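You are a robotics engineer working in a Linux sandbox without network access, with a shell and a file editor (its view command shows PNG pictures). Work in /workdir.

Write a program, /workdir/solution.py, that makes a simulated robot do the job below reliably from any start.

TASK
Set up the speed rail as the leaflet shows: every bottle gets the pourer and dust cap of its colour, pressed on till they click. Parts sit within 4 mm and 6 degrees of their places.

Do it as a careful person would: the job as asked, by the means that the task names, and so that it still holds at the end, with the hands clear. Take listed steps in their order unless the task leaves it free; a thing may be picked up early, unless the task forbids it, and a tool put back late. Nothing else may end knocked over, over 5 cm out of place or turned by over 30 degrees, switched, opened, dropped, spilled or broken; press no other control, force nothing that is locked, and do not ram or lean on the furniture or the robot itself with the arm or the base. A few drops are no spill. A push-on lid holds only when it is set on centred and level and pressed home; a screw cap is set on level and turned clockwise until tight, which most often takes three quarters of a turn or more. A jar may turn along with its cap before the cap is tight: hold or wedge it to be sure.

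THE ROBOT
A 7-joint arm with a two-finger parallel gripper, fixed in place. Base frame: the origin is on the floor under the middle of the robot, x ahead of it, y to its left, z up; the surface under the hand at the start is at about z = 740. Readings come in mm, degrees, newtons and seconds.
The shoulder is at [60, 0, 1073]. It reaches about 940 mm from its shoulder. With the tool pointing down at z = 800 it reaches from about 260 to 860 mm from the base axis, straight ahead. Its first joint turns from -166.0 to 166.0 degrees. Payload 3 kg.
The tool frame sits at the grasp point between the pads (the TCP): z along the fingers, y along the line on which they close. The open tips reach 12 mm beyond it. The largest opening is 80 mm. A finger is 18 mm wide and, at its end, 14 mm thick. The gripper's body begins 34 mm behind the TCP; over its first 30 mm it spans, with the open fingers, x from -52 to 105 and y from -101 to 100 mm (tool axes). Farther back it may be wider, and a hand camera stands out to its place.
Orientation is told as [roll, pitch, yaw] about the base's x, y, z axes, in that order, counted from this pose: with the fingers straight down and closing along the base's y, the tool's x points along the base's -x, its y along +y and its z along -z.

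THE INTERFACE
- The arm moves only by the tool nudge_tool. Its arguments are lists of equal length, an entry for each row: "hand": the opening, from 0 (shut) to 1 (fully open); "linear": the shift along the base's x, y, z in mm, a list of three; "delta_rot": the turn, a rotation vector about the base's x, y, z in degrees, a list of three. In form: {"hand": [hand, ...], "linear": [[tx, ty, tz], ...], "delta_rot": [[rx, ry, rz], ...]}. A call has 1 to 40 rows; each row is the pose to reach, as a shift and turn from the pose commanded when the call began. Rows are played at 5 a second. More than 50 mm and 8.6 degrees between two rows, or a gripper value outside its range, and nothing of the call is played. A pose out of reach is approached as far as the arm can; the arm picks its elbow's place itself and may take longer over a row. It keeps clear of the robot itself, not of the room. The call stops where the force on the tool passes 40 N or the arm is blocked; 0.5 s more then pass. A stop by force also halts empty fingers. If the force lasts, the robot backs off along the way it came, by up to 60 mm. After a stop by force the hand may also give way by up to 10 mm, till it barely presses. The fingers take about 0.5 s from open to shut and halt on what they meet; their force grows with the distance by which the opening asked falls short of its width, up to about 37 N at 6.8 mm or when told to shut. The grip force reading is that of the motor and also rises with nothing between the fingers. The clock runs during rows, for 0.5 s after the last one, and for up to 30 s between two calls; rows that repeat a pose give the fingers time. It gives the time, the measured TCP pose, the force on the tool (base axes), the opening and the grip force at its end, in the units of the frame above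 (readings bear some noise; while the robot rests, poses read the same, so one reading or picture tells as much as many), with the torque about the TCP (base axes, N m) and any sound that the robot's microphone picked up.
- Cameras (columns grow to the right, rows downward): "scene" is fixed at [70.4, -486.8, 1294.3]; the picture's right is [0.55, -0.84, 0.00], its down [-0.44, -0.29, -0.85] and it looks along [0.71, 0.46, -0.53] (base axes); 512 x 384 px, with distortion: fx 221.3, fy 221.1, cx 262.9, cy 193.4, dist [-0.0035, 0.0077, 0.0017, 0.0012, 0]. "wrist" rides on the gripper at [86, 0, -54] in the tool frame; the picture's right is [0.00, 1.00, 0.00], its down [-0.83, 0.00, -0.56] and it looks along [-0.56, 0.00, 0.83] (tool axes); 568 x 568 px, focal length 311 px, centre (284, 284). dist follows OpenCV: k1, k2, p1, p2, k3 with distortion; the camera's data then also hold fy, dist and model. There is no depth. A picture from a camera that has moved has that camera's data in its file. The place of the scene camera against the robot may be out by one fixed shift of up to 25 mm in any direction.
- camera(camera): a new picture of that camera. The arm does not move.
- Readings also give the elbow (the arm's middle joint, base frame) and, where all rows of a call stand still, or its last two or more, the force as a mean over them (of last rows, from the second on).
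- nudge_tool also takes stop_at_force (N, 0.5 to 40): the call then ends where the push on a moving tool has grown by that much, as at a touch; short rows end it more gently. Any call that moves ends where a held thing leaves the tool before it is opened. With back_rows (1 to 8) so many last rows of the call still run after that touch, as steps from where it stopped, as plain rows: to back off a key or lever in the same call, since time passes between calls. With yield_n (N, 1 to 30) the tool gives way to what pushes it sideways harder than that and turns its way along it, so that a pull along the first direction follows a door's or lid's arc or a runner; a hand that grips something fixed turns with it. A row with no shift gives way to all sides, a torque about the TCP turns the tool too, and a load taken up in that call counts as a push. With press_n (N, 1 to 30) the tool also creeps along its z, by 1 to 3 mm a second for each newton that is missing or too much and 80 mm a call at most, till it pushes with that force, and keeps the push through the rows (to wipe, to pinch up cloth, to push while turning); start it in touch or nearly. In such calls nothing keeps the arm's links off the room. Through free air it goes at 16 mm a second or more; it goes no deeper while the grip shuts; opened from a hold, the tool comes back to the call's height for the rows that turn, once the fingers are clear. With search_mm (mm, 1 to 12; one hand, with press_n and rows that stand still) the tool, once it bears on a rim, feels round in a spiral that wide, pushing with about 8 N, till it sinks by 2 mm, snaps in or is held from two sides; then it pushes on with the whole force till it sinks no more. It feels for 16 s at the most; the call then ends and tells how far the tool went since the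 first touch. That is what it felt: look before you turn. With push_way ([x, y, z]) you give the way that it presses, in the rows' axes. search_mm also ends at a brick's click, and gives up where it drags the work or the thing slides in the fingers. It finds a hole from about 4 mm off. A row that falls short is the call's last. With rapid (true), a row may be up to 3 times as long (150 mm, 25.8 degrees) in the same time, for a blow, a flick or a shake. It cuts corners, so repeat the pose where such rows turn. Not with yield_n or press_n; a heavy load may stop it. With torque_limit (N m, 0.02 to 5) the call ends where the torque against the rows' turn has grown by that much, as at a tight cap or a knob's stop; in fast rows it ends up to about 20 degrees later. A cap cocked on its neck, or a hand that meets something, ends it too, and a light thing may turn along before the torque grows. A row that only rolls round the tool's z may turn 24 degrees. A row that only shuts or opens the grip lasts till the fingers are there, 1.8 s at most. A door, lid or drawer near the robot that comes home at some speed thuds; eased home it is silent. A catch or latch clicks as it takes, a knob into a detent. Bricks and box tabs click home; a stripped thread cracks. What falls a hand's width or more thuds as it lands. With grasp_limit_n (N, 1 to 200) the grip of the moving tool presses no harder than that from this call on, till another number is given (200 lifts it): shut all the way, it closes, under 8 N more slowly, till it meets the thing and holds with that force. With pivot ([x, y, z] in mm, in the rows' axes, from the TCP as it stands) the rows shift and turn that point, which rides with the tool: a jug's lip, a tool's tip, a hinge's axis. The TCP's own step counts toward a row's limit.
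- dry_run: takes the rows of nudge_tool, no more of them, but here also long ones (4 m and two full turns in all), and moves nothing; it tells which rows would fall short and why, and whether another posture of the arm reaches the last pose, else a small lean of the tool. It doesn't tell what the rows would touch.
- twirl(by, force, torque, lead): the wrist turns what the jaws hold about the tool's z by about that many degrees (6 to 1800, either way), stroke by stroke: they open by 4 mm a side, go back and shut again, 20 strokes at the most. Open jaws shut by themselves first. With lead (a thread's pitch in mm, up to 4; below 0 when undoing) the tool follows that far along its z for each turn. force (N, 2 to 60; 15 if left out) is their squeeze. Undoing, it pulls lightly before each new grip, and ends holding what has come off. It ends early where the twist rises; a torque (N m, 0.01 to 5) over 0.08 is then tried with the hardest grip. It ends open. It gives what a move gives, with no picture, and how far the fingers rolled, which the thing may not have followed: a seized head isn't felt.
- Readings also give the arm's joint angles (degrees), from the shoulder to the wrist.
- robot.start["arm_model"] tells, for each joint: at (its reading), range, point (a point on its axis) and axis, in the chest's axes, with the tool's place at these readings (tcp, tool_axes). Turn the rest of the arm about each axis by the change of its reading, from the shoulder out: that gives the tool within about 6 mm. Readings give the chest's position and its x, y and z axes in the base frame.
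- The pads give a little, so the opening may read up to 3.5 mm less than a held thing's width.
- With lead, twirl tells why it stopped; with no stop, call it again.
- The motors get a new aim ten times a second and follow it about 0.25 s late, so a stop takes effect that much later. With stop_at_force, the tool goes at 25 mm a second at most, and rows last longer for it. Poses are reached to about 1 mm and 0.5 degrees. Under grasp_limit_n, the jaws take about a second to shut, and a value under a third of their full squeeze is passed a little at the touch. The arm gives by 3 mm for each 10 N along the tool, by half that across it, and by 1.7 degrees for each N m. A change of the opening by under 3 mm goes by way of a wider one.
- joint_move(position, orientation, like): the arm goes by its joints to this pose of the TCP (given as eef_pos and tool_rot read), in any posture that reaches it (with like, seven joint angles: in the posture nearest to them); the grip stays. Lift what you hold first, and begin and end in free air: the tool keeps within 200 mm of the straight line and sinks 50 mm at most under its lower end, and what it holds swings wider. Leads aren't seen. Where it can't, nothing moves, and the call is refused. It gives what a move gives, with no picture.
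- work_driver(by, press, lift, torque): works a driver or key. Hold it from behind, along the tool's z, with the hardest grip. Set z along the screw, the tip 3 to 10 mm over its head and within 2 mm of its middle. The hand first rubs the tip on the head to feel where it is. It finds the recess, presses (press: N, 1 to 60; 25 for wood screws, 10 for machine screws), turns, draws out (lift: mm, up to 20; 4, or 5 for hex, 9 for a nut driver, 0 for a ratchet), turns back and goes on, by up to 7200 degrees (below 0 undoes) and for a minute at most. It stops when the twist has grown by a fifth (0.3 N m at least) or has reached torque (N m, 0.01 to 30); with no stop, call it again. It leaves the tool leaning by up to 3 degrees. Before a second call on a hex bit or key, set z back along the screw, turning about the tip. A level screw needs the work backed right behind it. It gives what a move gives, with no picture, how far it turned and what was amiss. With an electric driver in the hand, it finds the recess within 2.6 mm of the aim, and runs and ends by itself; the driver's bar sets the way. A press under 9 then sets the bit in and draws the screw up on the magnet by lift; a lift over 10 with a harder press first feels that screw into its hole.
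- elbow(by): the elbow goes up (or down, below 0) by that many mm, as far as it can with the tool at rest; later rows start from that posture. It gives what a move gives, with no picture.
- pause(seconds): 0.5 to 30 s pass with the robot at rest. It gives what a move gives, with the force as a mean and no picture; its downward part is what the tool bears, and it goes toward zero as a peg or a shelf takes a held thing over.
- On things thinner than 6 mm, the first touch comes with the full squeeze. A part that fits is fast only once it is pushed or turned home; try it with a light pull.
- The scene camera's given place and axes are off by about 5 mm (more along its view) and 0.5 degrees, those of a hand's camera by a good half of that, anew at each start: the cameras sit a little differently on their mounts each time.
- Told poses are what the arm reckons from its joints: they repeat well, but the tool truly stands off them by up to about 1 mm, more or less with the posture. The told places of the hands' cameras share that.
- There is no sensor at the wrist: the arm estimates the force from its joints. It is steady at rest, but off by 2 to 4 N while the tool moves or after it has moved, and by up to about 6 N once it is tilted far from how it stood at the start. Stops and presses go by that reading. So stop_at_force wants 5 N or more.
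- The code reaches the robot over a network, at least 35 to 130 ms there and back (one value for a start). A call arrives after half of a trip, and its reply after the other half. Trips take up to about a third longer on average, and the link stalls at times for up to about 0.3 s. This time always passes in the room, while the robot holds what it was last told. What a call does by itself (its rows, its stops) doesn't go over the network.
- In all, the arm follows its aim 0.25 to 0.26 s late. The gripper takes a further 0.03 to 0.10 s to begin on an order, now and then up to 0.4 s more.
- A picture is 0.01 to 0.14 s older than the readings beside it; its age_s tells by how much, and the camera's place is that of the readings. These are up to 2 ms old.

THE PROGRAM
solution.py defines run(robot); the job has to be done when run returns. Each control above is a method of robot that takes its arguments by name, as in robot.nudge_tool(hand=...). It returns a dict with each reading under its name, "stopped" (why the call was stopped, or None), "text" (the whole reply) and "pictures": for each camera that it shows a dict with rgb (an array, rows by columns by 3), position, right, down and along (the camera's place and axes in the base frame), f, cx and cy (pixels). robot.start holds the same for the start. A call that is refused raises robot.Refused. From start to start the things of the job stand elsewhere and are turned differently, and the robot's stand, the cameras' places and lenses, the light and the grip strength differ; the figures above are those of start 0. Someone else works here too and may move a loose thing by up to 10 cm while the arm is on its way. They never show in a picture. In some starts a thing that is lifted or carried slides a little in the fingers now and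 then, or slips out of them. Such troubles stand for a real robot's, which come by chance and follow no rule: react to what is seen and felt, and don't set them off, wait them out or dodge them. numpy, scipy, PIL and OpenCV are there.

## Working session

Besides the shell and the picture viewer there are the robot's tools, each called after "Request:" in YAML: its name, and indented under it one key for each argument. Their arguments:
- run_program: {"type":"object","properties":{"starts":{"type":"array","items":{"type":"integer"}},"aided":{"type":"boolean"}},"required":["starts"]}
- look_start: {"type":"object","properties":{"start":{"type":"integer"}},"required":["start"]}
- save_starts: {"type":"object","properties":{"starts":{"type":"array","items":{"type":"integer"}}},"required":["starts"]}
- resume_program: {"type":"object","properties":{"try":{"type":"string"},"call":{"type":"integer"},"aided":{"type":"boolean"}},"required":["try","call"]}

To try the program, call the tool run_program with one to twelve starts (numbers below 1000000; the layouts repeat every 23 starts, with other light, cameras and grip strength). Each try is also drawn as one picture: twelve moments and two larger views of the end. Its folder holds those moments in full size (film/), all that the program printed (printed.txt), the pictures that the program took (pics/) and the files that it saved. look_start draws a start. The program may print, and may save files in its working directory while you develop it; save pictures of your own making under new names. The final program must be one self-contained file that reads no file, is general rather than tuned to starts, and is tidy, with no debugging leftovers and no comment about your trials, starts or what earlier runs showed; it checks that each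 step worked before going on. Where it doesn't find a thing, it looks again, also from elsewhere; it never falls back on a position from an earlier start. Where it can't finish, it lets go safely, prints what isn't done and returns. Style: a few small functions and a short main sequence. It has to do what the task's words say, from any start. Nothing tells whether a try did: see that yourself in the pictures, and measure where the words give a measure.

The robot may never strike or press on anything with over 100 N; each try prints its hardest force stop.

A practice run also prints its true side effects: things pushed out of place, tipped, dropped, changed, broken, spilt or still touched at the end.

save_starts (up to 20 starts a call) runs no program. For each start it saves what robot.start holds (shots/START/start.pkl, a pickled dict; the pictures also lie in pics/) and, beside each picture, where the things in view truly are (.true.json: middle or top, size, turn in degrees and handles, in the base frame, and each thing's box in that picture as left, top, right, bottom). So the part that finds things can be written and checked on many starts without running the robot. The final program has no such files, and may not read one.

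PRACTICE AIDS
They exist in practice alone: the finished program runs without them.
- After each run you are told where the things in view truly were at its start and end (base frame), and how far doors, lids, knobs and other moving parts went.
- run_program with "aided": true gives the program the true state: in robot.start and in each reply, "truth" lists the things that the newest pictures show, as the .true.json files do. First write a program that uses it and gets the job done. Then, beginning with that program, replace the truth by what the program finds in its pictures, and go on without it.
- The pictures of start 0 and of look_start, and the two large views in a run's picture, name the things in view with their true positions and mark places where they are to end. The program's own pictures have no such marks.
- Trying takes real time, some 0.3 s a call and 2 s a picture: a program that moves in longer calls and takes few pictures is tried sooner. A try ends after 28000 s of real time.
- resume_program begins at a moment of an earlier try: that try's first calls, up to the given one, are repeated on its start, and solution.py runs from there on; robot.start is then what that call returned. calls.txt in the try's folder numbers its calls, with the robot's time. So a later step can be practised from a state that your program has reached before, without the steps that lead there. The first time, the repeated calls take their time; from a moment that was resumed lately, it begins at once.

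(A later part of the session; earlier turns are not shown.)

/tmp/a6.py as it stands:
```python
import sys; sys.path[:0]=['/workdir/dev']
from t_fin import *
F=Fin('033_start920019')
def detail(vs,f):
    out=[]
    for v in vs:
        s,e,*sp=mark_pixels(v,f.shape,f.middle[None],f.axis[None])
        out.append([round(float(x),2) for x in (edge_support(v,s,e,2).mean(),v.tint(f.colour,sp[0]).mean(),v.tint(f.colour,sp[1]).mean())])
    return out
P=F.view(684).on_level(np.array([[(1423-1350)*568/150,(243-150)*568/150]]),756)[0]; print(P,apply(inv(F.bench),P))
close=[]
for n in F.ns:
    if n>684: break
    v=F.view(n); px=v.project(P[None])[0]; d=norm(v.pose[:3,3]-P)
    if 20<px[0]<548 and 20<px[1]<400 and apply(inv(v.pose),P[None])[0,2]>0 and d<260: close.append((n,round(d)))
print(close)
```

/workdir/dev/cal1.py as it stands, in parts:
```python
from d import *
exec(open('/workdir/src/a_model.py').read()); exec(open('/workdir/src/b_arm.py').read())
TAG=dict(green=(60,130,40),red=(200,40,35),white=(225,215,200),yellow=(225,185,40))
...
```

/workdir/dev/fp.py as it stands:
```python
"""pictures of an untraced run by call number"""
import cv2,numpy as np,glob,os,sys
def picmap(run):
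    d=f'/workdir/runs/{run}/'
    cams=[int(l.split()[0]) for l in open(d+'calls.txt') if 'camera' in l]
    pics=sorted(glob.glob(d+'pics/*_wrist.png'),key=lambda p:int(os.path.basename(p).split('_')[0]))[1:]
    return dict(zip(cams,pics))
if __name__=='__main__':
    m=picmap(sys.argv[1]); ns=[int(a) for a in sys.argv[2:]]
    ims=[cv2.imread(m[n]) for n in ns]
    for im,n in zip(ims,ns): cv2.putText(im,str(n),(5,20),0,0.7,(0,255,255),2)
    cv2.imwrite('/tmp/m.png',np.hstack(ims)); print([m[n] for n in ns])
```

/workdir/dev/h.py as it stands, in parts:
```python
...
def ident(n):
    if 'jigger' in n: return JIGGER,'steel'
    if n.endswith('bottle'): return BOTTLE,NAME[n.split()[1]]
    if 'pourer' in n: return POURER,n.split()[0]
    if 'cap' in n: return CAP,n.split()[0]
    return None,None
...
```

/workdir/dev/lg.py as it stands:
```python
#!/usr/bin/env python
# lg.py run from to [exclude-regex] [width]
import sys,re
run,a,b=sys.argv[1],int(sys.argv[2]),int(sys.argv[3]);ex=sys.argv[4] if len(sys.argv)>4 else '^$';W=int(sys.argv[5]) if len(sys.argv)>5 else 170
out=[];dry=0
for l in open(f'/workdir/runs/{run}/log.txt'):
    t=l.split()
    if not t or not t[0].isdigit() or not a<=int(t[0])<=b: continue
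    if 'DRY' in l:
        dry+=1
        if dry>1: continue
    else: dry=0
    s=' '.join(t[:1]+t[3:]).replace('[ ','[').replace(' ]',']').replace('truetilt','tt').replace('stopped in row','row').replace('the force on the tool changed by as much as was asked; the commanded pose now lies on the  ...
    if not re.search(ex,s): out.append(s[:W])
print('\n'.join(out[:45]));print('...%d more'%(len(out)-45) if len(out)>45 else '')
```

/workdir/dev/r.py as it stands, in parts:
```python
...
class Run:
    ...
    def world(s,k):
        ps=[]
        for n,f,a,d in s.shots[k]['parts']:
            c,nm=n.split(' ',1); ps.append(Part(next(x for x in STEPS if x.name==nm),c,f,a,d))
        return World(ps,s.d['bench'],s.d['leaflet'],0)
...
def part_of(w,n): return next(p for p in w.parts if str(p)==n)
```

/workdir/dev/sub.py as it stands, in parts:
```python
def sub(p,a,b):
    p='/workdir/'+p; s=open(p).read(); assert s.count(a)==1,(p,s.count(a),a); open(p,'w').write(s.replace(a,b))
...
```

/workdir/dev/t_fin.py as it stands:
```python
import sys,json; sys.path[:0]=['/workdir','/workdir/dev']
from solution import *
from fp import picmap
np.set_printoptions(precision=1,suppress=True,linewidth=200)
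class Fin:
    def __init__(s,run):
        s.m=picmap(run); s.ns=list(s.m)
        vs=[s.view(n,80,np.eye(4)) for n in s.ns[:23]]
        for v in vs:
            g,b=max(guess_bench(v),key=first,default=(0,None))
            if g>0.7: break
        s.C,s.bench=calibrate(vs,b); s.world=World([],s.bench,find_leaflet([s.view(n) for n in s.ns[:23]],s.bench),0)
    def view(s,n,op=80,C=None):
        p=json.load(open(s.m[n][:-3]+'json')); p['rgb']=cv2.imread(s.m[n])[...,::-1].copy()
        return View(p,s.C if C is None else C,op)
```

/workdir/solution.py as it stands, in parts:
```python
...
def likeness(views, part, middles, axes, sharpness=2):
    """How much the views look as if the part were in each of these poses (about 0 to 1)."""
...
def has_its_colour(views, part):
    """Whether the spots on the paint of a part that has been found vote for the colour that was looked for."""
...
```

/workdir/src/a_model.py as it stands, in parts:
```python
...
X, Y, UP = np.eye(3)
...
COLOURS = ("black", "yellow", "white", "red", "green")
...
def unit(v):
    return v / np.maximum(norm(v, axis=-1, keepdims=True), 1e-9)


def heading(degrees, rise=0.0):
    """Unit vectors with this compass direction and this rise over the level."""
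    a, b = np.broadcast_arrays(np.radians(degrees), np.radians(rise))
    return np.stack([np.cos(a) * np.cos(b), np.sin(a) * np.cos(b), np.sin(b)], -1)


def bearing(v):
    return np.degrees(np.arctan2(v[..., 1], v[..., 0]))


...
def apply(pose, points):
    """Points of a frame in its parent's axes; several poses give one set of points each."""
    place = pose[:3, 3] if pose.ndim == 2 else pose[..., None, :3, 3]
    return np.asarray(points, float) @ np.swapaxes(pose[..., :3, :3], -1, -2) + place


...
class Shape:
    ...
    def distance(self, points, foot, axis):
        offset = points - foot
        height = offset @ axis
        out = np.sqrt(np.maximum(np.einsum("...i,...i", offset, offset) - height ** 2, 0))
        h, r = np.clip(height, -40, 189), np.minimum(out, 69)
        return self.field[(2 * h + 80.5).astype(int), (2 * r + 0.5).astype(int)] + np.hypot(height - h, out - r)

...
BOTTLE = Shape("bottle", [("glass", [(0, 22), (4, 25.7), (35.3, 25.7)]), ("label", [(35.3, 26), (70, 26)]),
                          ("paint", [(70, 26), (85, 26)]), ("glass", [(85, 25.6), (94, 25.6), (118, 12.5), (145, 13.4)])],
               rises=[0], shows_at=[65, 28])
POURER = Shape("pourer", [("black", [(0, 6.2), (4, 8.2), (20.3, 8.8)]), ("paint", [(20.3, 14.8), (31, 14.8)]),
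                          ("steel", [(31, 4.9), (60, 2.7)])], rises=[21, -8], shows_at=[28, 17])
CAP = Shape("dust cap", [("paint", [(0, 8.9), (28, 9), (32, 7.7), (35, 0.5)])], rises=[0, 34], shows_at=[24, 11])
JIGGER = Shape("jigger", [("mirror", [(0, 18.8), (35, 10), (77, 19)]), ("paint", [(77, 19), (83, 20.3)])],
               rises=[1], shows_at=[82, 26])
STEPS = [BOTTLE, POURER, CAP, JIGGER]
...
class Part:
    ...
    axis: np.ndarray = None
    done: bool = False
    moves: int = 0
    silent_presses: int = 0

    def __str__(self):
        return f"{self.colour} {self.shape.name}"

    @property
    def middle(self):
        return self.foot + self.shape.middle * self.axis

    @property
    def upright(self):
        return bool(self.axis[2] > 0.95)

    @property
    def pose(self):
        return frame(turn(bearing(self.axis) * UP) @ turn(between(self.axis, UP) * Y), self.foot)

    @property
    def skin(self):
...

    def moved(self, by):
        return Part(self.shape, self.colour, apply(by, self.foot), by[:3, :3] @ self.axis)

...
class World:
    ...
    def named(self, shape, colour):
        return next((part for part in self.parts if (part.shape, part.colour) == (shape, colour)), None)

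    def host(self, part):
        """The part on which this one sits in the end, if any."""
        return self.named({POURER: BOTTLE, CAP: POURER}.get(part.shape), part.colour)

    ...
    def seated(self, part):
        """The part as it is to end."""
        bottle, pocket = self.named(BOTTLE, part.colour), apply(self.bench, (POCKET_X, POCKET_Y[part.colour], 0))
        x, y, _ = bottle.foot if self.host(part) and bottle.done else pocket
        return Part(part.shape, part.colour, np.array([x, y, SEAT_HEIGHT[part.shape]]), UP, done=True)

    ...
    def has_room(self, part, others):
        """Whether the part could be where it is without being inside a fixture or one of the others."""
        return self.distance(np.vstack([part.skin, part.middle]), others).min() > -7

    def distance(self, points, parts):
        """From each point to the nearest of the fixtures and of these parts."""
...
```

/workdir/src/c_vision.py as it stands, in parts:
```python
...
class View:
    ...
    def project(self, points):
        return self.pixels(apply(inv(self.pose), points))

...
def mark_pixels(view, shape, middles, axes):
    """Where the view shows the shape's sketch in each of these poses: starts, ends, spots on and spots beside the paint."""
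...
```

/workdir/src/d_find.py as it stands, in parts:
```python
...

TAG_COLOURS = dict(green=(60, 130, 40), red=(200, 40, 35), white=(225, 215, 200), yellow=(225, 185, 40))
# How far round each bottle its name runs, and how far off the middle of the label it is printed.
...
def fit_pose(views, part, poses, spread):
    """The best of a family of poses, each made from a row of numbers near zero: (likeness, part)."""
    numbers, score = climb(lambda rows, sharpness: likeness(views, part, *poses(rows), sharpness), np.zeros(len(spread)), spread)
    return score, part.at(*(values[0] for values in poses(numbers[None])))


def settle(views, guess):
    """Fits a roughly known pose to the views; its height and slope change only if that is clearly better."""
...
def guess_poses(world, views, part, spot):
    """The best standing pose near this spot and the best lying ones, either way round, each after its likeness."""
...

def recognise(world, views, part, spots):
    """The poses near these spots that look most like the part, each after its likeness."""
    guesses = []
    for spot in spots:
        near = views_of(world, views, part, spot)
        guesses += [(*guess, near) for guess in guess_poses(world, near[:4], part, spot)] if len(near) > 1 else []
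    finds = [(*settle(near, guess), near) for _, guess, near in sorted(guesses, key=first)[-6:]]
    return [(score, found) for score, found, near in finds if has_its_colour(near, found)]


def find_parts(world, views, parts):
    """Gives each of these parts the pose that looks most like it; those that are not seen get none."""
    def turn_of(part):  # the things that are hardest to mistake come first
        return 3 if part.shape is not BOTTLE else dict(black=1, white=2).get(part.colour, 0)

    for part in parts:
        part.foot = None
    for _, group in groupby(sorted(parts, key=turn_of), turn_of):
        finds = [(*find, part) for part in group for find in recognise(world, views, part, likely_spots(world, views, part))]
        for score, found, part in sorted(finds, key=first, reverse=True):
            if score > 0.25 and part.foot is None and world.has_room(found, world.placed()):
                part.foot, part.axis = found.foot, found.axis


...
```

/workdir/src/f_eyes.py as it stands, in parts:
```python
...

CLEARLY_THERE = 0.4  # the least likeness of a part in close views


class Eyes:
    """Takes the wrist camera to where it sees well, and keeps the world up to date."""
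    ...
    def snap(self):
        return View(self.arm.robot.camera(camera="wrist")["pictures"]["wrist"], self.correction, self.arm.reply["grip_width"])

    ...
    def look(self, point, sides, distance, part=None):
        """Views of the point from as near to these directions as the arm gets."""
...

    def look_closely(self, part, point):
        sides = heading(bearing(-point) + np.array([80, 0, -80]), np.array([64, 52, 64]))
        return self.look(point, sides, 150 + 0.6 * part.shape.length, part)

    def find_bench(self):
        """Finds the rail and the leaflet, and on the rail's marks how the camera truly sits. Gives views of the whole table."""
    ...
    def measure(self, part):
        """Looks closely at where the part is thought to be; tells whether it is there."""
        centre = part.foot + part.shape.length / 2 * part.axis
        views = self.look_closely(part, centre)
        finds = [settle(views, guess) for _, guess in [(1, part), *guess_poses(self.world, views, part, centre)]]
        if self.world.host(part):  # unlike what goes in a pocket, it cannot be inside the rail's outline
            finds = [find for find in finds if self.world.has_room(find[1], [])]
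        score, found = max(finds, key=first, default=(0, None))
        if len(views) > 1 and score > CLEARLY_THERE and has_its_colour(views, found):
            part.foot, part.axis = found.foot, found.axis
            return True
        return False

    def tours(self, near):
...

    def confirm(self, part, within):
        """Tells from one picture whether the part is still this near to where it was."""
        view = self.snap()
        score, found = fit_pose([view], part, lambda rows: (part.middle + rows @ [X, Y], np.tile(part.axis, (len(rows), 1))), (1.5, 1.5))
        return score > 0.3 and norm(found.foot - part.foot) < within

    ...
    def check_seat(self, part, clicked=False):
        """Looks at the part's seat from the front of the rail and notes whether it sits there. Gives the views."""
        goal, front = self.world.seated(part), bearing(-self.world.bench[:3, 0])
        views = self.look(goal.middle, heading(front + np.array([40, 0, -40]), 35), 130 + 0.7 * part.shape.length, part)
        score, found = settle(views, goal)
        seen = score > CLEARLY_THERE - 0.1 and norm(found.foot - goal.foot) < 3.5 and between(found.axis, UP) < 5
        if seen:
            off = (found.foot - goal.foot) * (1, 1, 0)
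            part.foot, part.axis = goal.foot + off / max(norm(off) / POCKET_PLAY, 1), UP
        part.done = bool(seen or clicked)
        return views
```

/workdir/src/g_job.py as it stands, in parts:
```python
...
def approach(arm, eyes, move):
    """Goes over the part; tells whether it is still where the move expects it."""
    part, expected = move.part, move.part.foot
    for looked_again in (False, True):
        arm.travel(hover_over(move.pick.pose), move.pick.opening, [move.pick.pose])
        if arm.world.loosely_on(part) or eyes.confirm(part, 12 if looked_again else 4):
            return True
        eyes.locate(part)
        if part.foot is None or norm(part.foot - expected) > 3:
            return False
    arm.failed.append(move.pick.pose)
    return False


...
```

```bash
cd /workdir && cat >> /tmp/a6.py <<'E'
ims=[]
for ns in [(186,189,192)]:
    vs=[F.view(n) for n in ns]
    part=Part(POURER,'black',P-17*UP,UP)
    allf=[]
    for dx in (-12,-6,0,6,12,18):
        Q=P+dx*F.bench[:3,0]
        gs=guess_poses(F.world,vs,part,Q)
        for s0,g in gs:
            s,f=settle(vs,g); allf.append((s,f)); print(dx,round(s0,2),round(s,3),apply(inv(F.bench),f.foot),np.round(f.axis@F.bench[:3,:3],2).tolist(),F.world.has_room(f,[]),round(F.world.distance(np.vstack([f.skin,f.middle]),[]).min(),1),detail(vs,f))
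    a=max(allf,key=first); b=max([x for x in allf if x[1].axis@a[1].axis<-.5],key=first)
    for f in (None,a[1],b[1]):
        row=[]
        for v in vs+[F.view(684)]:
            px=v.project(P[None])[0]
            im=cv2.resize(cv2.getRectSubPix(v.rgb[...,::-1].copy(),(160,160),tuple(map(float,px))),(400,400),interpolation=cv2.INTER_CUBIC)
            if f:
                for p in mark_pixels(v,POURER,f.middle[None],f.axis[None])[0][0]: cv2.circle(im,tuple(map(int,(p-px)*2.5+200)),1,(255,255,0),-1)
            row.append(im)
        ims.append(np.hstack(row))
cv2.imwrite('/tmp/m.png',np.vstack(ims))
E
python /tmp/a6.py
```

```text
[357.8 380.5 756. ] [-187.3   35.7  756. ]
[(146, 186), (158, 220), (161, 196), (164, 159), (186, 184), (189, 189), (192, 188), (431, 250), (436, 251), (449, 212), (470, 212), (492, 254), (513, 253), (534, 254), (684, 149)]
-12 0.26 0.344 [-174.9   38.8  734.4] [-0.55, -0.01, 0.83] False -8.9 [[0.19, 0.97, 0.22], [0.35, 0.73, 0.2], [0.26, 0.94, 0.1]]
-12 0.51 0.626 [-163.9   37.4  758.6] [-0.99, 0.07, -0.14] True -0.2 [[0.48, 0.86, 0.21], [0.57, 0.88, 0.0], [0.77, 0.9, 0.0]]
-12 0.37 0.504 [-214.6   40.8  751.8] [0.99, -0.06, 0.14] True 0.3 [[0.44, 0.87, 0.2], [0.4, 0.92, 0.0], [0.49, 0.94, 0.03]]
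-6 0.25 0.353 [-173.3   41.9  734.9] [-0.59, -0.12, 0.8] False -8.8 [[0.25, 0.93, 0.15], [0.33, 0.76, 0.15], [0.23, 0.94, 0.11]]
-6 0.52 0.626 [-163.9   37.3  758.7] [-0.99, 0.07, -0.15] True -0.2 [[0.48, 0.86, 0.21], [0.57, 0.88, 0.0], [0.77, 0.9, 0.0]]
-6 0.37 0.504 [-214.6   40.8  751.8] [0.99, -0.06, 0.14] True 0.3 [[0.44, 0.87, 0.2], [0.4, 0.92, 0.0], [0.49, 0.94, 0.03]]
0 0.29 0.251 [-181.9   30.1  740. ] [0.0, -0.0, 1.0] True 0.0 [[0.22, 0.77, 0.12], [0.1, 0.78, 0.22], [0.17, 0.94, 0.23]]
0 0.46 0.612 [-164.1   37.4  759. ] [-0.99, 0.07, -0.14] True 0.3 [[0.48, 0.86, 0.22], [0.55, 0.87, 0.01], [0.74, 0.91, 0.0]]
0 0.38 0.328 [-187.9   21.9  746.5] [0.27, 0.89, 0.36] True 0.0 [[0.28, 0.7, 0.28], [0.26, 0.86, 0.08], [0.22, 0.93, 0.07]]
6 0.31 0.252 [-181.9   30.1  740. ] [0.0, -0.0, 1.0] True 0.0 [[0.22, 0.77, 0.12], [0.1, 0.78, 0.22], [0.17, 0.94, 0.23]]
6 0.5 0.627 [-163.9   37.3  758.7] [-0.99, 0.07, -0.14] True -0.2 [[0.48, 0.86, 0.21], [0.57, 0.88, 0.01], [0.78, 0.9, 0.0]]
6 0.39 0.328 [-187.9   21.9  746.5] [0.28, 0.89, 0.36] True 0.0 [[0.28, 0.7, 0.28], [0.26, 0.86, 0.08], [0.22, 0.93, 0.07]]
12 0.27 0.251 [-181.9   30.1  740. ] [0.0, -0.0, 1.0] True 0.0 [[0.22, 0.77, 0.12], [0.1, 0.78, 0.22], [0.17, 0.94, 0.23]]
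12 0.52 0.611 [-164.1   37.4  759. ] [-0.99, 0.07, -0.14] True 0.3 [[0.48, 0.86, 0.22], [0.55, 0.87, 0.01], [0.74, 0.91, 0.0]]
12 0.37 0.504 [-214.6   40.8  751.8] [0.99, -0.06, 0.14] True 0.3 [[0.44, 0.87, 0.2], [0.4, 0.92, 0.0], [0.49, 0.94, 0.03]]
18 0.19 0.251 [-181.9   30.1  740. ] [0.0, -0.0, 1.0] True 0.0 [[0.22, 0.77, 0.12], [0.1, 0.78, 0.22], [0.17, 0.94, 0.23]]
18 0.37 0.418 [-162.1   39.4  743.4] [-0.92, -0.02, 0.4] True -4.6 [[0.26, 0.87, 0.07], [0.51, 0.88, 0.0], [0.21, 0.89, 0.0]]
18 0.35 0.504 [-214.6   40.8  751.8] [0.99, -0.06, 0.14] True 0.3 [[0.44, 0.87, 0.2], [0.4, 0.92, 0.0], [0.49, 0.94, 0.03]]
```

View /tmp/m.png

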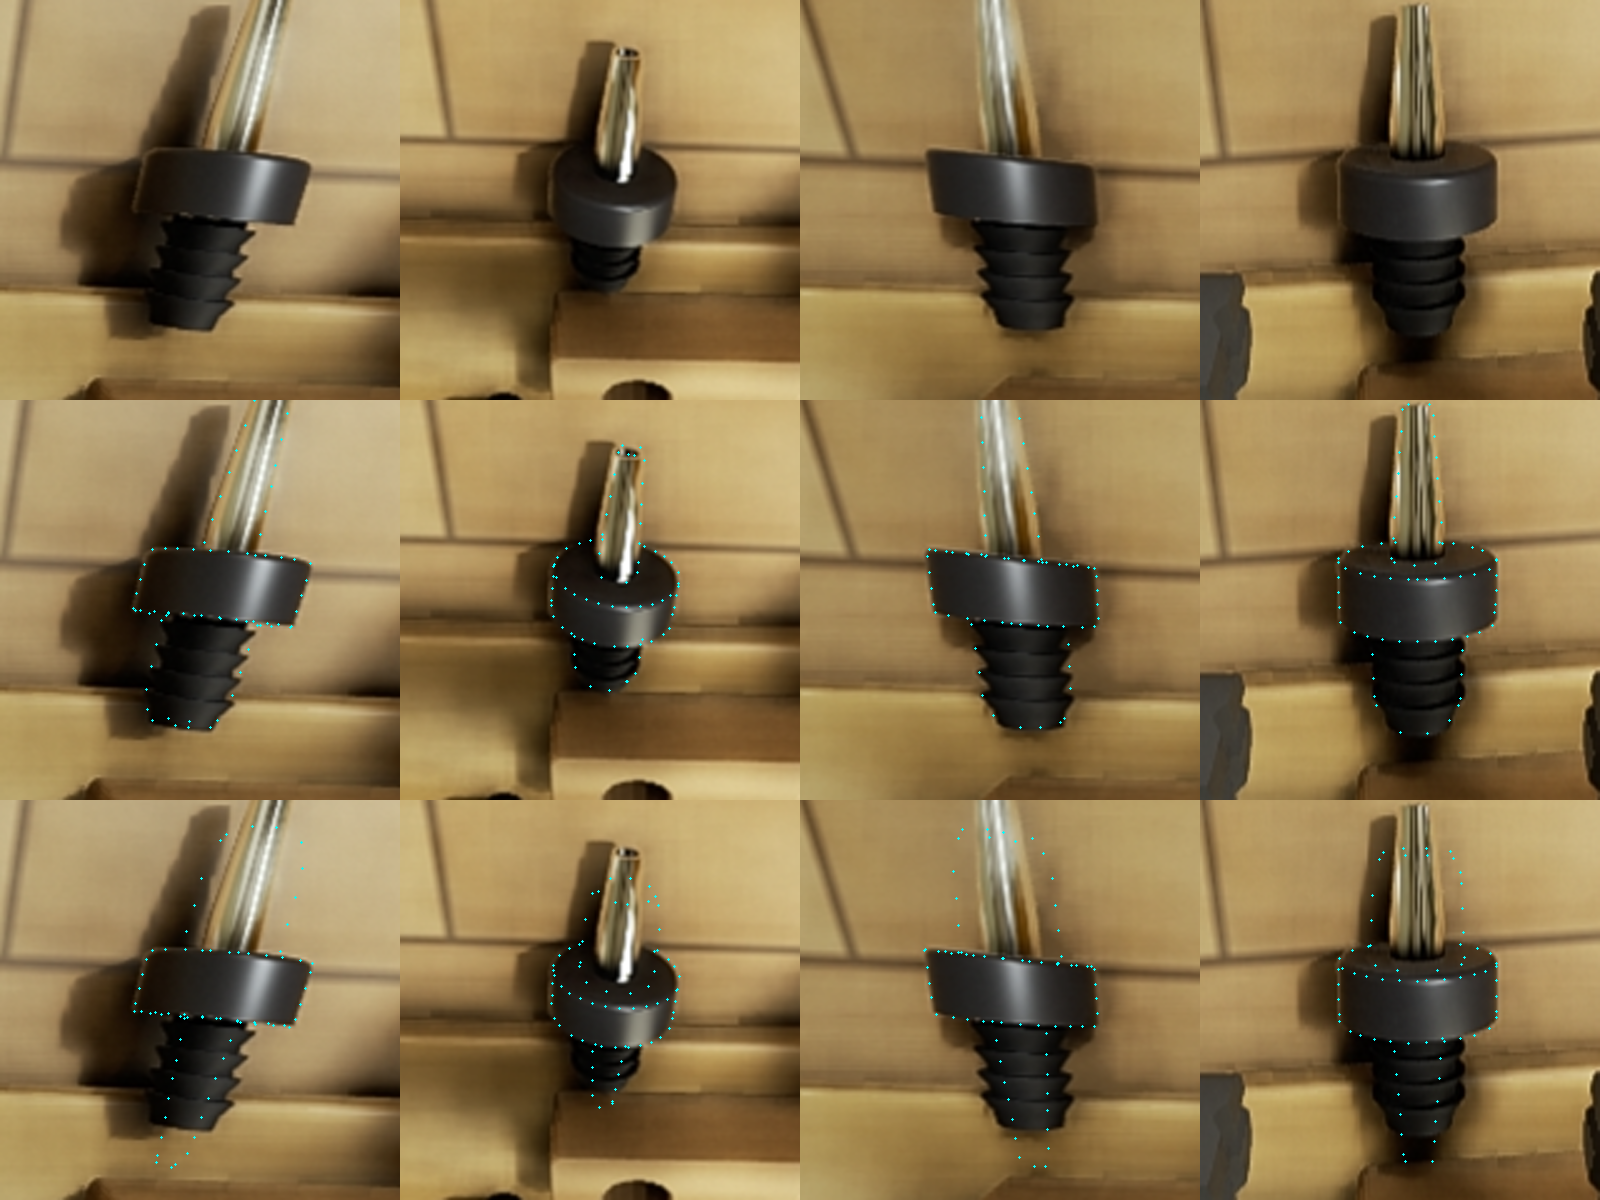

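```bash
cd /workdir && cat > /tmp/a7.py <<'E'
import sys; sys.path[:0]=['/workdir/dev']
from t_fin import *
F=Fin('033_start920019')
w=F.world; w.parts=[Part(shape, colour) for shape in STEPS for colour in (["steel"] if shape is JIGGER else COLOURS)]
print(F.ns[:28])
find_parts(w,[F.view(n) for n in F.ns[:23]],w.parts)
part=w.named(POURER,'black')
sh=lambda f:(apply(inv(F.bench),f.foot),np.round(f.axis@F.bench[:3,:3],2).tolist())
print(sh(part))
vs=[F.view(n) for n in (186,189,192)]
centre=part.foot+30*part.axis
for s0,g in [(1,part),*guess_poses(w,vs,part,centre)]:
    s,f=settle(vs,g); print(round(s0,2),sh(g),'->',round(s,3),sh(f),w.has_room(f,[]))
E
python /tmp/a7.py; ls dev; cat mk.sh; head -30 $(ls runs/03[0-2]*/log.txt | head -1) | cut -c1-220; ls runs/*/log.txt | wc -l; nproc
```

```text
[3, 6, 9, 12, 15, 18, 21, 24, 27, 30, 33, 36, 39, 42, 45, 49, 52, 55, 58, 61, 64, 67, 70, 73, 77, 80, 83, 86]
(array([-164.5,   40. ,  742.2]), [-0.89, -0.02, 0.45])
1 (array([-164.5,   40. ,  742.2]), [-0.89, -0.02, 0.45]) -> 0.418 (array([-162.1,   39.4,  743.4]), [-0.92, -0.02, 0.4]) True
0.26 (array([-195.5,   35.3,  740. ]), [0.0, 0.0, 1.0]) -> 0.351 (array([-173.2,   41.8,  735.1]), [-0.59, -0.12, 0.8]) False
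0.43 (array([-163.4,   35. ,  746.5]), [-0.92, 0.15, 0.36]) -> 0.418 (array([-162.1,   39.3,  743.4]), [-0.92, -0.02, 0.4]) True
0.38 (array([-210.6,   38.5,  746.5]), [0.93, 0.05, 0.36]) -> 0.504 (array([-214.6,   40.8,  751.8]), [0.99, -0.06, 0.14]) True
__pycache__
ba.py
c1.npy
cal.pkl
cal1.py
cal2.py
cal3.py
close0.pkl
close1.pkl
close10.pkl
close11.pkl
close12.pkl
close13.pkl
close14.pkl
close15.pkl
close16.pkl
close17.pkl
close18.pkl
close19.pkl
close2.pkl
close20.pkl
close21.pkl
close22.pkl
close3.pkl
close4.pkl
close5.pkl
close6.pkl
close7.pkl
close8.pkl
close9.pkl
col.pkl
col1.py
col2.py
collect.py
d.py
drill.py
drill2.py
ex.py
final_v1.py
final_v2.py
final_v3.py
final_v4.py
fit.pkl
fp.py
h.py
lab.py
labels.pkl
lg.py
marks.pkl
mos.py
mv.py
odd.sh
par.sh
probe.py
r.py
sub.py
t1.py
t10.py
t11.py
t12.py
t13.py
t14.py
t15.py
t2.py
t3.py
t4.py
t5.py
t5b.py
t5d.py
t5e.py
t6.py
t7.py
t8.py
t9.py
t_col.py
t_col2.py
t_col3.py
t_col4.py
t_fin.py
t_hand.py
t_hand2.py
t_hand3.py
t_holds.py
t_lab2.py
t_lab3.py
t_lab4.py
t_lab5.py
t_label.py
t_map.py
t_meas.py
trace.py
u.py
x.py
#!/bin/bash
# mk.sh [final]
cd /workdir; cat src/*.py > solution.py; [ "$1" = final ] || cat dev/trace.py >> solution.py
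python -c "import solution" && wc -l solution.py
   2     2    0   > joint_move {}   None F [0.4, 0.6, 1.5] w 80.0 at [475.2, 111.6, 1149.4] 
  61    74    2   DRY row 9: the arm is stretched; short by 16.0 mm and 4.0 degrees; another [35. 45.  3. 66. -7. 53. 16.]
  62    74    2   DRY row 10: the arm is stretched; short by 17.0 mm and 5.0 degrees; anothe [35. 45.  3. 66. -7. 53. 16.]
  63    74    2   DRY row 9: the arm is stretched; short by 18.0 mm and 5.0 degrees; another [35. 45.  3. 66. -7. 53. 16.]
  64    74    2   DRY row 9: the arm is stretched; short by 4.0 mm and 1.0 degrees; another  [35. 45.  3. 66. -7. 53. 16.]
  65    74    2   DRY row 9: the arm is stretched; short by 4.0 mm and 1.0 degrees; another  [35. 45.  3. 66. -7. 53. 16.]
  66    74    2   DRY row 9: the arm is stretched; short by 8.0 mm and 2.0 degrees; another  [35. 45.  3. 66. -7. 53. 16.]
  67    74    2   DRY row 8: the arm is stretched; short by 9.0 mm and 3.0 degrees; another  [35. 45.  3. 66. -7. 53. 16.]
  68    74    2   DRY row 8: the arm is stretched; short by 9.0 mm and 3.0 degrees; another  [35. 45.  3. 66. -7. 53. 16.]
  69    74    2   DRY row 7: the arm is stretched; short by 5.0 mm and 1.0 degrees; another  [35. 45.  3. 66. -7. 53. 16.]
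  70    74    3   DRY row 7: the arm is stretched; short by 5.0 mm and 1.0 degrees; another  [35. 45.  3. 66. -7. 53. 16.]
  77    92    4  find_bench = 22 [622.7 382.4   0. ] [-0.8 -2.2  1.8] leaflet [146.1  -4.2 740. ]
  86   124   27  measure = black dust cap True 0.87 [-206.  -287.4  739.6] tilt 0.4 ERR [ 0.2  0.5 -0.9] truetilt 0 yaw -176.0
  94   136   27   DRY row 9: the arm is stretched; short by 4.0 mm and 6.0 degrees; another  [ 5. 52. -5. 67.  6. 44. -3.]
  95   136   28   DRY row 9: the arm is stretched; short by 4.0 mm and 6.0 degrees; another  [ 5. 52. -5. 67.  6. 44. -3.]
  98   144   28  measure = black bottle True 0.74 [ -46.8 -401.3  767.4] tilt 91.6 ERR [0.6 0.1 0.3] truetilt 91 yaw -123.0
 105   154   28   DRY row 16: the arm is stretched; short by 3.0 mm and 4.0 degrees; another [ 18.  51. -11.  80.  20.  15. -12.]
 106   154   28   DRY row 16: the arm is stretched; short by 3.0 mm and 4.0 degrees; another [ 18.  51. -11.  80.  20.  15. -12.]
 107   154   28   DRY row 16: the arm is stretched; short by 3.0 mm and 4.0 degrees; another [ 18.  51. -11.  80.  20.  15. -12.]
 111   164   29  measure = red dust cap True 0.84 [  11.4 -369.7  750.7] tilt 1.6 ERR [-0.3  0.1  0.2] truetilt 0 yaw -36.0
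 112   164   29   DRY row 8: the arm is stretched; short by 4.0 mm and 3.0 degrees; another  [ 34.  51. -19.  69. -26.  55. -91.]
 113   164   29   DRY row 9: the arm is stretched; short by 3.0 mm and 3.0 degrees; another  [ 34.  51. -19.  69. -26.  55. -91.]
 114   164   29   DRY row 9: the arm is stretched; short by 3.0 mm and 3.0 degrees; another  [ 34.  51. -19.  69. -26.  55. -91.]
 115   164   29   DRY row 9: the arm is stretched; short by 6.0 mm and 5.0 degrees; another  [ 34.  51. -19.  69. -26.  55. -91.]
 116   164   29   DRY row 10: the arm is stretched; short by 5.0 mm and 4.0 degrees; another [ 34.  51. -19.  69. -26.  55. -91.]
 117   164   29   DRY row 10: the arm is stretched; short by 5.0 mm and 4.0 degrees; another [ 34.  51. -19.  69. -26.  55. -91.]
 118   164   29   DRY row 10: the arm is stretched; short by 6.0 mm and 5.0 degrees; another [ 34.  51. -19.  69. -26.  55. -91.]
 119   164   29   DRY row 10: the arm is stretched; short by 9.0 mm and 7.0 degrees; another [ 34.  51. -19.  69. -26.  55. -91.]
 120   164   29   DRY row 9: the arm is stretched; short by 3.0 mm and 3.0 degrees; another  [ 34.  51. -19.  69. -26.  55. -91.]
 121   164   29   DRY row 9: the arm is stretched; short by 3.0 mm and 3.0 degrees; another  [ 34.  51. -19.  69. -26.  55. -91.]
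87
2
```

```bash
cd /workdir && cat dev/t_meas.py; cat dev/trace.py; cat dev/r.py; cat dev/par.sh; cat dev/odd.sh
```

```text
# replay every measure of traced runs with the current code
from r import *
import re
for name in sys.argv[1:]:
    R=Run(name);groups=[list(g) for tag,g in groupby(range(len(R.shots)),lambda k:R.shots[k]['tag']) if tag and tag.startswith('measure')]
    n=0
    for ks in groups:
        ks=ks[:3];w=R.world(ks[0]);p=part_of(w,R.shots[ks[0]]['tag'][8:]);a=R.arm(ks[0]);a.world=w;e=Eyes(a);V=[R.view(k) for k in ks]
        e.look_closely=lambda *x:V
        T=[t for k in ks for t in R.shots[k]['truth'] or [] if ident(t['name'])==(p.shape,p.colour)]
        was=p.foot+p.axis*p.shape.length/2;ok=e.measure(p);n+=1
        err=norm(p.foot+p.axis*p.shape.length/2-T[-1]['centre']) if T else 999
        if not ok or err>3.5: print(name,R.shots[ks[-1]]['n'],p,ok,'err %.1f'%err,flush=True)
    print(name,n,'measures')


# ======== development tracing (never part of the final file)
import pickle as _pickle, time as _time, traceback as _tb
np.set_printoptions(precision=1, suppress=True, linewidth=200)
_S = dict(truth={}, n=0, pics=[], arm=None, depth=0, t=0)
_NAME = dict(black='rum', yellow='pineapple', white='syrup', red='bitter', green='lime')
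def _log(*a): print('%4d %5.0f %4.0f' % (_S['n'], _S['t'], _time.process_time()), ' ' * _S['depth'], *a, file=_S['f'], flush=True)
def _tname(p): return 'short jigger' if p.shape is JIGGER else f'small {_NAME[p.colour]} bottle' if p.shape is BOTTLE else str(p)
def _err(p):
    if p is None or p.foot is None: return 'nowhere'
    w = _S['arm'].world; s = f'{apply(inv(w.bench), p.foot)} tilt {between(p.axis, UP):.1f}'
    t = _S['truth'].get(_tname(p))
    return s + (f" ERR {p.foot + p.axis * p.shape.length / 2 - t['centre']} truetilt {t['tilt']} yaw {t['yaw']}" if t else '')
class _Robot:
    def __init__(s, r): s.r, s.start, s.Refused = r, r.start, r.Refused
    def __getattr__(s, k):
        def call(**kw):
            rep = getattr(s.r, k)(**kw); _S['n'] += 1; _S['t'] = rep.get('t', _S['t'])
            if k == 'camera':
                _S['truth'].update({t['name']: t for t in rep.get('truth', [])}); p = rep['pictures'][kw['camera']]; a = _S['arm']
                _S['pics'].append(dict(p, rgb=cv2.imencode('.png', p['rgb'])[1], n=_S['n'], tag=_S.get('tag'), truth=rep.get('truth'), opening=a.reply['grip_width'], pose=a.pose,
                                       held=a.held and (str(a.held), a.held.foot, a.held.axis), parts=[(str(q), q.foot, q.axis, q.done) for q in a.world.parts]))
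            elif k == 'dry_run':
                if 'fall short' in rep['text']: _log('DRY', rep['text'].split('(', 1)[-1][:70].replace('\n', ' '), np.round(_S['arm'].reply['joint angles']))
            elif (rep['stopped'] and 'as was asked' not in rep['stopped']) or rep.get('heard') or 'press_n' in kw or 'out of reach' in rep['text'] and k != 'elbow' or k not in ('nudge_tool', 'elbow'):
                _log('>', k, {a: b for a, b in kw.items() if a not in ('hand', 'linear', 'delta_rot', 'like', 'position', 'orientation')}, 'STOP' if rep['stopped'] else '', (rep['stopped'] or '')[:110], rep.get('heard'), 'F', rep['wrist_force'], 'w', rep['grip_width'], 'at', rep['eef_pos'], rep['text'].split('\n')[0][:300] if 'press_n' in kw else '')
            return rep
        return call
def _wrap(owner, name, before=None, after=None):
    g = owner if isinstance(owner, dict) else None
    f = g.get(name) if g else getattr(owner, name, None)
    if f is None: return
    def w(*a, **k):
        if before: _log(name, before(*a, **k))
        _S['depth'] += 1; old = _S.get('tag'); _S['tag'] = name + ' ' + ' '.join(str(x) for x in a if isinstance(x, Part))
        try: r = f(*a, **k)
        except Exception as e:
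            if not getattr(e, 'told', 0): _log('EXC', name, repr(e)); e.told = 1
            raise
        finally: _S['depth'] -= 1; _S['tag'] = old
        if after and (txt := after(r, *a, **k)): _log(name, '=', txt)
        return r
    g.__setitem__(name, w) if g else setattr(owner, name, w)
def _desc(m):
    if not m: return 'NONE'
    h = m.hold; sl = np.degrees(np.arctan2(-h.pose[0, 2], -h.pose[2, 2])); q = h.pose[:3, 3] + 3 * h.pose[:3, 2]
    return f"{m.part} -> {'SEAT' if m.goal.done else _err(m.goal).split(' ERR')[0]} " + 'h%.0f sl%.0f off%.1f cost %.0f+%.0f+%.0f lean %.0f op %d' % (q[2], sl, abs(q[0]), h.cost, m.pick.cost, m.drop.cost, between(m.pick.pose[:3, 2], -UP), m.pick.opening)
def _q(a): return f"q {np.round(a.reply['joint angles']).astype(int)}"
_G = globals()
_wrap(Arm, '__init__', after=lambda r, s, *a: _S.update(arm=s))
_wrap(Eyes, '__init__', after=lambda r, s, *a: _S.update(eyes=s))
_wrap(Eyes, 'find_bench', after=lambda r, s: f"{len(r)} {s.world.bench[:3, 3]} {s.correction[:3, 3]} leaflet {(inv(s.world.bench) @ s.world.leaflet)[:3, 3]}")
_wrap(Eyes, 'measure', after=lambda r, s, p, *a: f"{p} {r} {max(_S.pop('sc', [0])):.2f} {_err(p)}")
_wrap(Eyes, 'search', before=lambda s, ps, near=None: [str(p) for p in ps])
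_wrap(Eyes, 'confirm', after=lambda r, s, p, *a: f"{r} {_S['fit'][0]:.2f} {_S['fit'][1].foot - p.foot}")
_wrap(Eyes, 'check_seat', after=lambda r, s, p, *g: f"{p} {p.done} {max(_S.pop('sc', [0])):.2f} {_err(p)}")
_wrap(_G, 'find_parts', after=lambda r, w, v, ps, *a: [str(p) for p in ps if p.foot is None])
_wrap(_G, 'carry_out', before=lambda a, e, m: _desc(m))
_wrap(_G, 'carry')
_wrap(_G, 'put_away', before=lambda *a: '')
_wrap(_G, 'press_on')
_wrap(_G, 'plan_seating', after=lambda r, a, p: '' if r else f'NO PLAN {p}')
_wrap(_G, 'take', after=lambda r, a, p, h, st: f"w {a.reply['grip_width']} of {h.width:.1f} F {a.reply['finger_force']} {_q(a)}")
_wrap(_G, 'slid_in_hand', after=lambda r, v, h, *a: f"prior {_err(h.moved(_S['arm'].pose)).split('tilt', 1)[1]}" + (f" SLID {r.foot - h.foot} swing {swing(h.axis, r.axis)[1]:.1f} | fit {_err(r.moved(_S['arm'].pose)).split('tilt', 1)[1]}" if r else ''))
_wrap(_G, 'lower', after=lambda r, a, *x: f"{r:.1f} F {a.reply['wrist_force']}")
_wrap(_G, 'label_bearing', after=lambda r, v, b: str(r))
def _spy(name, note):
    f = _G[name]
    def w(*a, **k):
        r = f(*a, **k); note(r); return r
    _G[name] = w
_spy('settle', lambda r: _S.setdefault('sc', []).append(r[0]) if not _S['tag'].startswith('find_parts') else None)
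_spy('fit_pose', lambda r: _S.update(fit=r))
_run = run
def run(robot):
    _S['f'] = open('log.txt', 'w')
    try: _run(_Robot(robot))
    except Exception: _log(_tb.format_exc()); print(_tb.format_exc()[-400:])
    w = _S['arm'].world; _log('END', [str(p) for p in w.parts if not p.done])
    _pickle.dump(dict(shots=_S['pics'], bench=w.bench, leaflet=w.leaflet, C=_S['eyes'].correction), open('shots.pkl', 'wb'))
# load a traced run: R=Run('009_start0'); R.view(k); R.world(k); R.arm(k)
from h import *
from u import mont
class FakeRobot:
    def __init__(s): s.start=pickle.load(open('/workdir/shots/0/start.pkl','rb'))
    def dry_run(s,**k): return dict(text='')
class Run:
    def __init__(s,name):
        s.d=pickle.load(open(glob.glob(f'/workdir/runs/{name}/shots.pkl')[0],'rb')); s.shots=s.d['shots']
    def at(s,n): return max(k for k,x in enumerate(s.shots) if x['n']<=n)
    def view(s,k):
        p=dict(s.shots[k]); p['rgb']=cv2.imdecode(p['rgb'],1); return View(p,s.d['C'],p['opening'])
    def world(s,k):
        ps=[]
        for n,f,a,d in s.shots[k]['parts']:
            c,nm=n.split(' ',1); ps.append(Part(next(x for x in STEPS if x.name==nm),c,f,a,d))
        return World(ps,s.d['bench'],s.d['leaflet'],0)
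    def arm(s,k):
        a=Arm(FakeRobot(),s.world(k)); a.pose=s.shots[k]['pose']; return a
def part_of(w,n): return next(p for p in w.parts if str(p)==n)
#!/bin/bash
# par.sh script args... : splits args over two processes
export OMP_NUM_THREADS=1 OPENBLAS_NUM_THREADS=1 OPENCV_FOR_THREADS_NUM=1
s=$1; shift; a=(); b=(); i=0
for x in "$@"; do if (( i%2 )); then b+=($x); else a+=($x); fi; i=$((i+1)); done
python $s ${a[@]} > /tmp/o1 2>&1 & python $s ${b[@]} > /tmp/o2 2>&1; wait; cat /tmp/o1 /tmp/o2
#!/bin/bash
# odd.sh run-prefix starts... : only the unusual lines of the logs
p=$1; shift
for s in "$@"; do echo == $s; /workdir/dev/lg.py ${p}_start$s 0 9000 "elbow.*None F|DRY|carry_out.*cost [0-9]\+[0-9]?[0-9]\+|carry_out.*SEAT|measure = .* True|check_seat = .* True|confirm = True|take =|label_b|lower =|slid_in_hand = prior [^S]*$|snap F|joint_move|find_bench|pause|left the tool" 180; done
```

```bash
cd /workdir && python - <<'E'
import sys; sys.path.insert(0,'dev')
from sub import sub
sub('src/a_model.py','''        return self.distance(np.vstack([part.skin, part.middle]), others).min() > -7
''','''        return self.distance(part.skin, others).min() > -7 and self.distance(part.middle[None], [])[0] > 3
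''')
sub('src/a_model.py','''    def moved(self, by):
''','''    @property
    def end_for_end(self):
        return Part(self.shape, self.colour, self.foot + min(2 * self.shape.middle, self.shape.length) * self.axis, -self.axis)

    def moved(self, by):
''')
sub('src/d_find.py','''def recognise(world, views, part, spots):
''','''def pin_down(world, views, part, spot):
    """The pose of a roughly known part that fits close views of this spot best, after its likeness."""
    finds = [settle(views, guess) for _, guess in [(1, part), *guess_poses(world, views, part, spot)]]
    _, best = max(finds, key=first)
    if part.shape is POURER or not best.upright:  # only a pourer can stand on its head, in a neck or a hole
        finds.append(settle(views, best.end_for_end))
    if world.host(part):  # unlike what goes in a pocket, it cannot be inside the rail's outline
        finds = [find for find in finds if world.has_room(find[1], [])]
    return max(finds, key=first, default=(0, None))


def recognise(world, views, part, spots):
''')
sub('src/f_eyes.py','''    def look_closely(self, part, point):
        sides = heading(bearing(-point) + np.array([80, 0, -80]), np.array([64, 52, 64]))
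        return self.look(point, sides, 150 + 0.6 * part.shape.length, part)

''','')
sub('src/f_eyes.py','''        """Looks closely at where the part is thought to be; tells whether it is there."""
        centre = part.foot + part.shape.length / 2 * part.axis
        views = self.look_closely(part, centre)
        finds = [settle(views, guess) for _, guess in [(1, part), *guess_poses(self.world, views, part, centre)]]
        if self.world.host(part):  # unlike what goes in a pocket, it cannot be inside the rail's outline
            finds = [find for find in finds if self.world.has_room(find[1], [])]
        score, found = max(finds, key=first, default=(0, None))
        if len(views) > 1 and score > CLEARLY_THERE and has_its_colour(views, found):
            part.foot, part.axis = found.foot, found.axis
            return True
        return False
''','''        """Looks closely at where the part is thought to be, in doubt from more sides; tells whether it is there."""
        centre, views = part.foot + part.shape.length / 2 * part.axis, []
        for sides, rises in (((80, 0, -80), (64, 52, 64)), ((130, 180, -130), (58, 70, 58))):
            views += self.look(centre, heading(bearing(-centre) + sides, rises), 150 + 0.6 * part.shape.length, part)
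            score, found = pin_down(self.world, views, part, centre)
            if len(views) > 1 and score > CLEARLY_THERE and has_its_colour(views, found):
                part.foot, part.axis = found.foot, found.axis
                return True
            if score < MAYBE_THERE:
                break
        return False
''')
sub('src/f_eyes.py','''CLEARLY_THERE = 0.4  # the least likeness of a part in close views


''','')
sub('src/d_find.py','''TAG_COLOURS = dict(''','''MAYBE_THERE, CLEARLY_THERE = 0.25, 0.4  # the likeness that is worth a closer look, and the one that close views must give
TAG_COLOURS = dict(''')
sub('src/d_find.py','if score > 0.25 and part.foot is None','if score > MAYBE_THERE and part.foot is None')
E
head -12 src/f_eyes.py; cp solution.py /tmp/sol_v4.py; ./mk.sh final
cat > /tmp/a8.py <<'E'
import sys; sys.path[:0]=['/workdir/dev']
from t_fin import *
def world(F):
    w=F.world; w.parts=[Part(shape, colour) for shape in STEPS for colour in (["steel"] if shape is JIGGER else COLOURS)]; return w
F=Fin('033_start920019'); w=world(F)
sh=lambda r:(round(r[0],3),)+((apply(inv(F.bench),r[1].foot),np.round(r[1].axis@F.bench[:3,:3],2).tolist()) if r[1] else ())
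p=w.named(POURER,'black'); p.foot,p.axis=apply(F.bench,[-164.5,40,742.2]),F.bench[:3,:3]@unit(np.array([-.89,-.02,.45]))
print('lying',sh(pin_down(w,[F.view(n) for n in (186,189,192)],p,p.foot+30*p.axis)))
s=w.seated(p); p.foot,p.axis=s.foot,UP
ns=[n for n in F.ns if 693<n<752]; print(ns)
for i in range(0,len(ns)-2,3): print('neck',ns[i:i+3],sh(pin_down(w,[F.view(n) for n in ns[i:i+3]],p,p.foot+30*p.axis)), sh(settle([F.view(n) for n in ns[i:i+3]],s)))
F=Fin('034_start920011'); w=world(F)
p=w.named(CAP,'white'); p.foot,p.axis=np.array([812.5,-320,745.8]),unit(np.array([-.05,1,.1]))
for ns in [(1189,1192,1195),(1271,1275,1278),(1332,1335,1338)]: print('corner',sh(pin_down(w,[F.view(n) for n in ns],p,p.middle)))
p.foot,p.axis=np.array([340.1,339.5,740]),UP
for ns in [(1008,1011,1014),(1008,1011,1014,1017,1030)]: print('cap',sh(pin_down(w,[F.view(n) for n in ns],p,p.middle)))
v=F.view(1004,34)
for off in [(0,0),(30,0),(-30,0),(0,30),(0,-30),(30,30),(-30,30),(30,-30)]:
    q=Part(CAP,'white',p.foot+(*off,0),UP)
    r=fit_pose([v], q, lambda rows: (q.middle + rows @ [X, Y], np.tile(q.axis, (len(rows), 1))), (1.5, 1.5)); print('confirm',off,round(r[0],2),r[1].foot-q.foot)
E
python /tmp/a8.py
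```

```text
# ---------------------------------------------------------------- looking

class Eyes:
    """Takes the wrist camera to where it sees well, and keeps the world up to date."""

    def __init__(self, arm):
        self.arm, self.world, self.correction = arm, arm.world, np.eye(4)

    def snap(self):
        return View(self.arm.robot.camera(camera="wrist")["pictures"]["wrist"], self.correction, self.arm.reply["grip_width"])
1601 solution.py
lying (np.float64(0.613), array([-164.1,   37.4,  759. ]), [-0.99, 0.07, -0.14])
[702, 706, 709, 712, 715, 718, 732, 735, 738, 741, 744, 747, 751]
neck [702, 706, 709] (np.float64(0.708), array([  5. , 174. , 937.4]), [0.01, -0.01, -1.0]) (np.float64(0.56), array([  5.5, 173.8, 886.1]), [-0.01, 0.0, 1.0])
neck [712, 715, 718] (np.float64(0.77), array([  5.2, 174. , 937.6]), [-0.0, 0.0, -1.0]) (np.float64(0.647), array([  5.6, 174.2, 886. ]), [-0.02, -0.01, 1.0])
neck [732, 735, 738] (np.float64(0.732), array([ 11.8, 176. , 937.5]), [-0.09, -0.02, -1.0]) (np.float64(0.567), array([  6.9, 174.9, 886.5]), [0.09, 0.02, 1.0])
neck [741, 744, 747] (np.float64(0.77), array([ 11.9, 176. , 937.9]), [-0.1, -0.02, -0.99]) (np.float64(0.62), array([  8.2, 175.2, 886.6]), [0.05, 0.01, 1.0])
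corner (0,)
corner (0,)
corner (0,)
cap (np.float64(0.374), array([-319.1,  459.5,  740. ]), [0.0, 0.0, 1.0])
cap (np.float64(0.56), array([-319.2,  459.5,  740. ]), [0.0, -0.0, 1.0])
confirm (0, 0) 0.22 [-0.7 -0.3  0. ]
confirm (30, 0) 0.21 [-19.  -13.7   0. ]
confirm (-30, 0) 0.02 [8.9 2.3 0. ]
confirm (0, 30) 0.02 [13.   9.5  0. ]
confirm (0, -30) 0.21 [11.1 16.4  0. ]
confirm (30, 30) 0.01 [ 1.5 -2.4  0. ]
confirm (-30, 30) 0.01 [5.5 9.7 0. ]
confirm (30, -30) 0.01 [-2.9 -2.   0. ]
```

```bash
cd /workdir && python - <<'E'
import sys; sys.path.insert(0,'dev')
from sub import sub
sub('src/d_find.py','''def pin_down(world, views, part, spot):
''','''def both_ways(views, find):
    """A find and, where that can be, its fit end for end. Only a pourer can stand on its head, in a neck or a hole."""
    _, part = find
    return [find, settle(views, part.end_for_end)] if part.shape is POURER or not part.upright else [find]


def pin_down(world, views, part, spot):
''')
sub('src/d_find.py','''    _, best = max(finds, key=first)
    if part.shape is POURER or not best.upright:  # only a pourer can stand on its head, in a neck or a hole
        finds.append(settle(views, best.end_for_end))
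''','''    finds += both_ways(views, max(finds, key=first))
''')
sub('src/f_eyes.py','score, found = settle(views, goal)','score, found = max(both_ways(views, settle(views, goal)), key=first)')
sub('src/f_eyes.py','''    def confirm(self, part, within):
        """Tells from one picture whether the part is still this near to where it was."""
        view = self.snap()
''','''    def confirm(self, part, just_measured):
        """Tells from one picture whether the part is still where it was; less proof will do if it was just measured."""
        view, (least, within) = self.snap(), (0.15, 12) if just_measured else (0.3, 4)
''')
sub('src/f_eyes.py','return score > 0.3 and norm','return score > least and norm')
sub('src/g_job.py','eyes.confirm(part, 12 if looked_again else 4)','eyes.confirm(part, looked_again)')
E
./mk.sh final
cat > dev/t_meas2.py <<'E'
# replay the measures of traced runs: old rule against new rule
from r import *
for name in sys.argv[1:]:
    R=Run(name);groups=[list(g) for tag,g in groupby(range(len(R.shots)),lambda k:R.shots[k]['tag']) if tag and tag.startswith('measure')]
    for ks in groups:
        ks=ks[:3];w=R.world(ks[0]);p=part_of(w,R.shots[ks[0]]['tag'][8:])
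        if p.foot is None or ks[-1]+1>=len(R.shots): continue
        q=part_of(R.world(ks[-1]+1),str(p))
        if q.foot is None or (q.upright and q.shape in (BOTTLE,JIGGER)): continue
        mid=w.distance(q.middle[None],[])[0]
        if q.upright and q.shape is CAP:
            if mid<6: print('ROOM',name,q,mid)
            continue
        V=[R.view(k) for k in ks]
        T=[t for k in ks for t in R.shots[k]['truth'] or [] if ident(t['name'])==(p.shape,p.colour)]
        a,b=both_ways(V,settle(V,q))[:1]+[settle(V,q.end_for_end)]
        err=lambda f:norm(f.foot+f.axis*f.shape.length/2-T[-1]['centre']) if T else -1
        print('M',name,R.shots[ks[-1]]['n'],str(p).replace(' ','_'),int(q.upright),'%.3f %.3f %.1f %.1f %.1f'%(a[0],b[0],err(a[1]),err(b[1]),mid),int(w.has_room(b[1],[])),int(a[1].axis@b[1].axis<0),flush=True)
E
cd dev; runs=$(ls ../runs/*/shots.pkl | cut -d/ -f3 | tail -70); time timeout 560 ./par.sh t_meas2.py $runs > /tmp/meas2.txt; wc -l /tmp/o1 /tmp/o2
```

```text
1605 solution.py
  260 /tmp/o1
  327 /tmp/o2
  587 total
real	1m42.452s
user	2m55.338s
sys	0m3.067s
```

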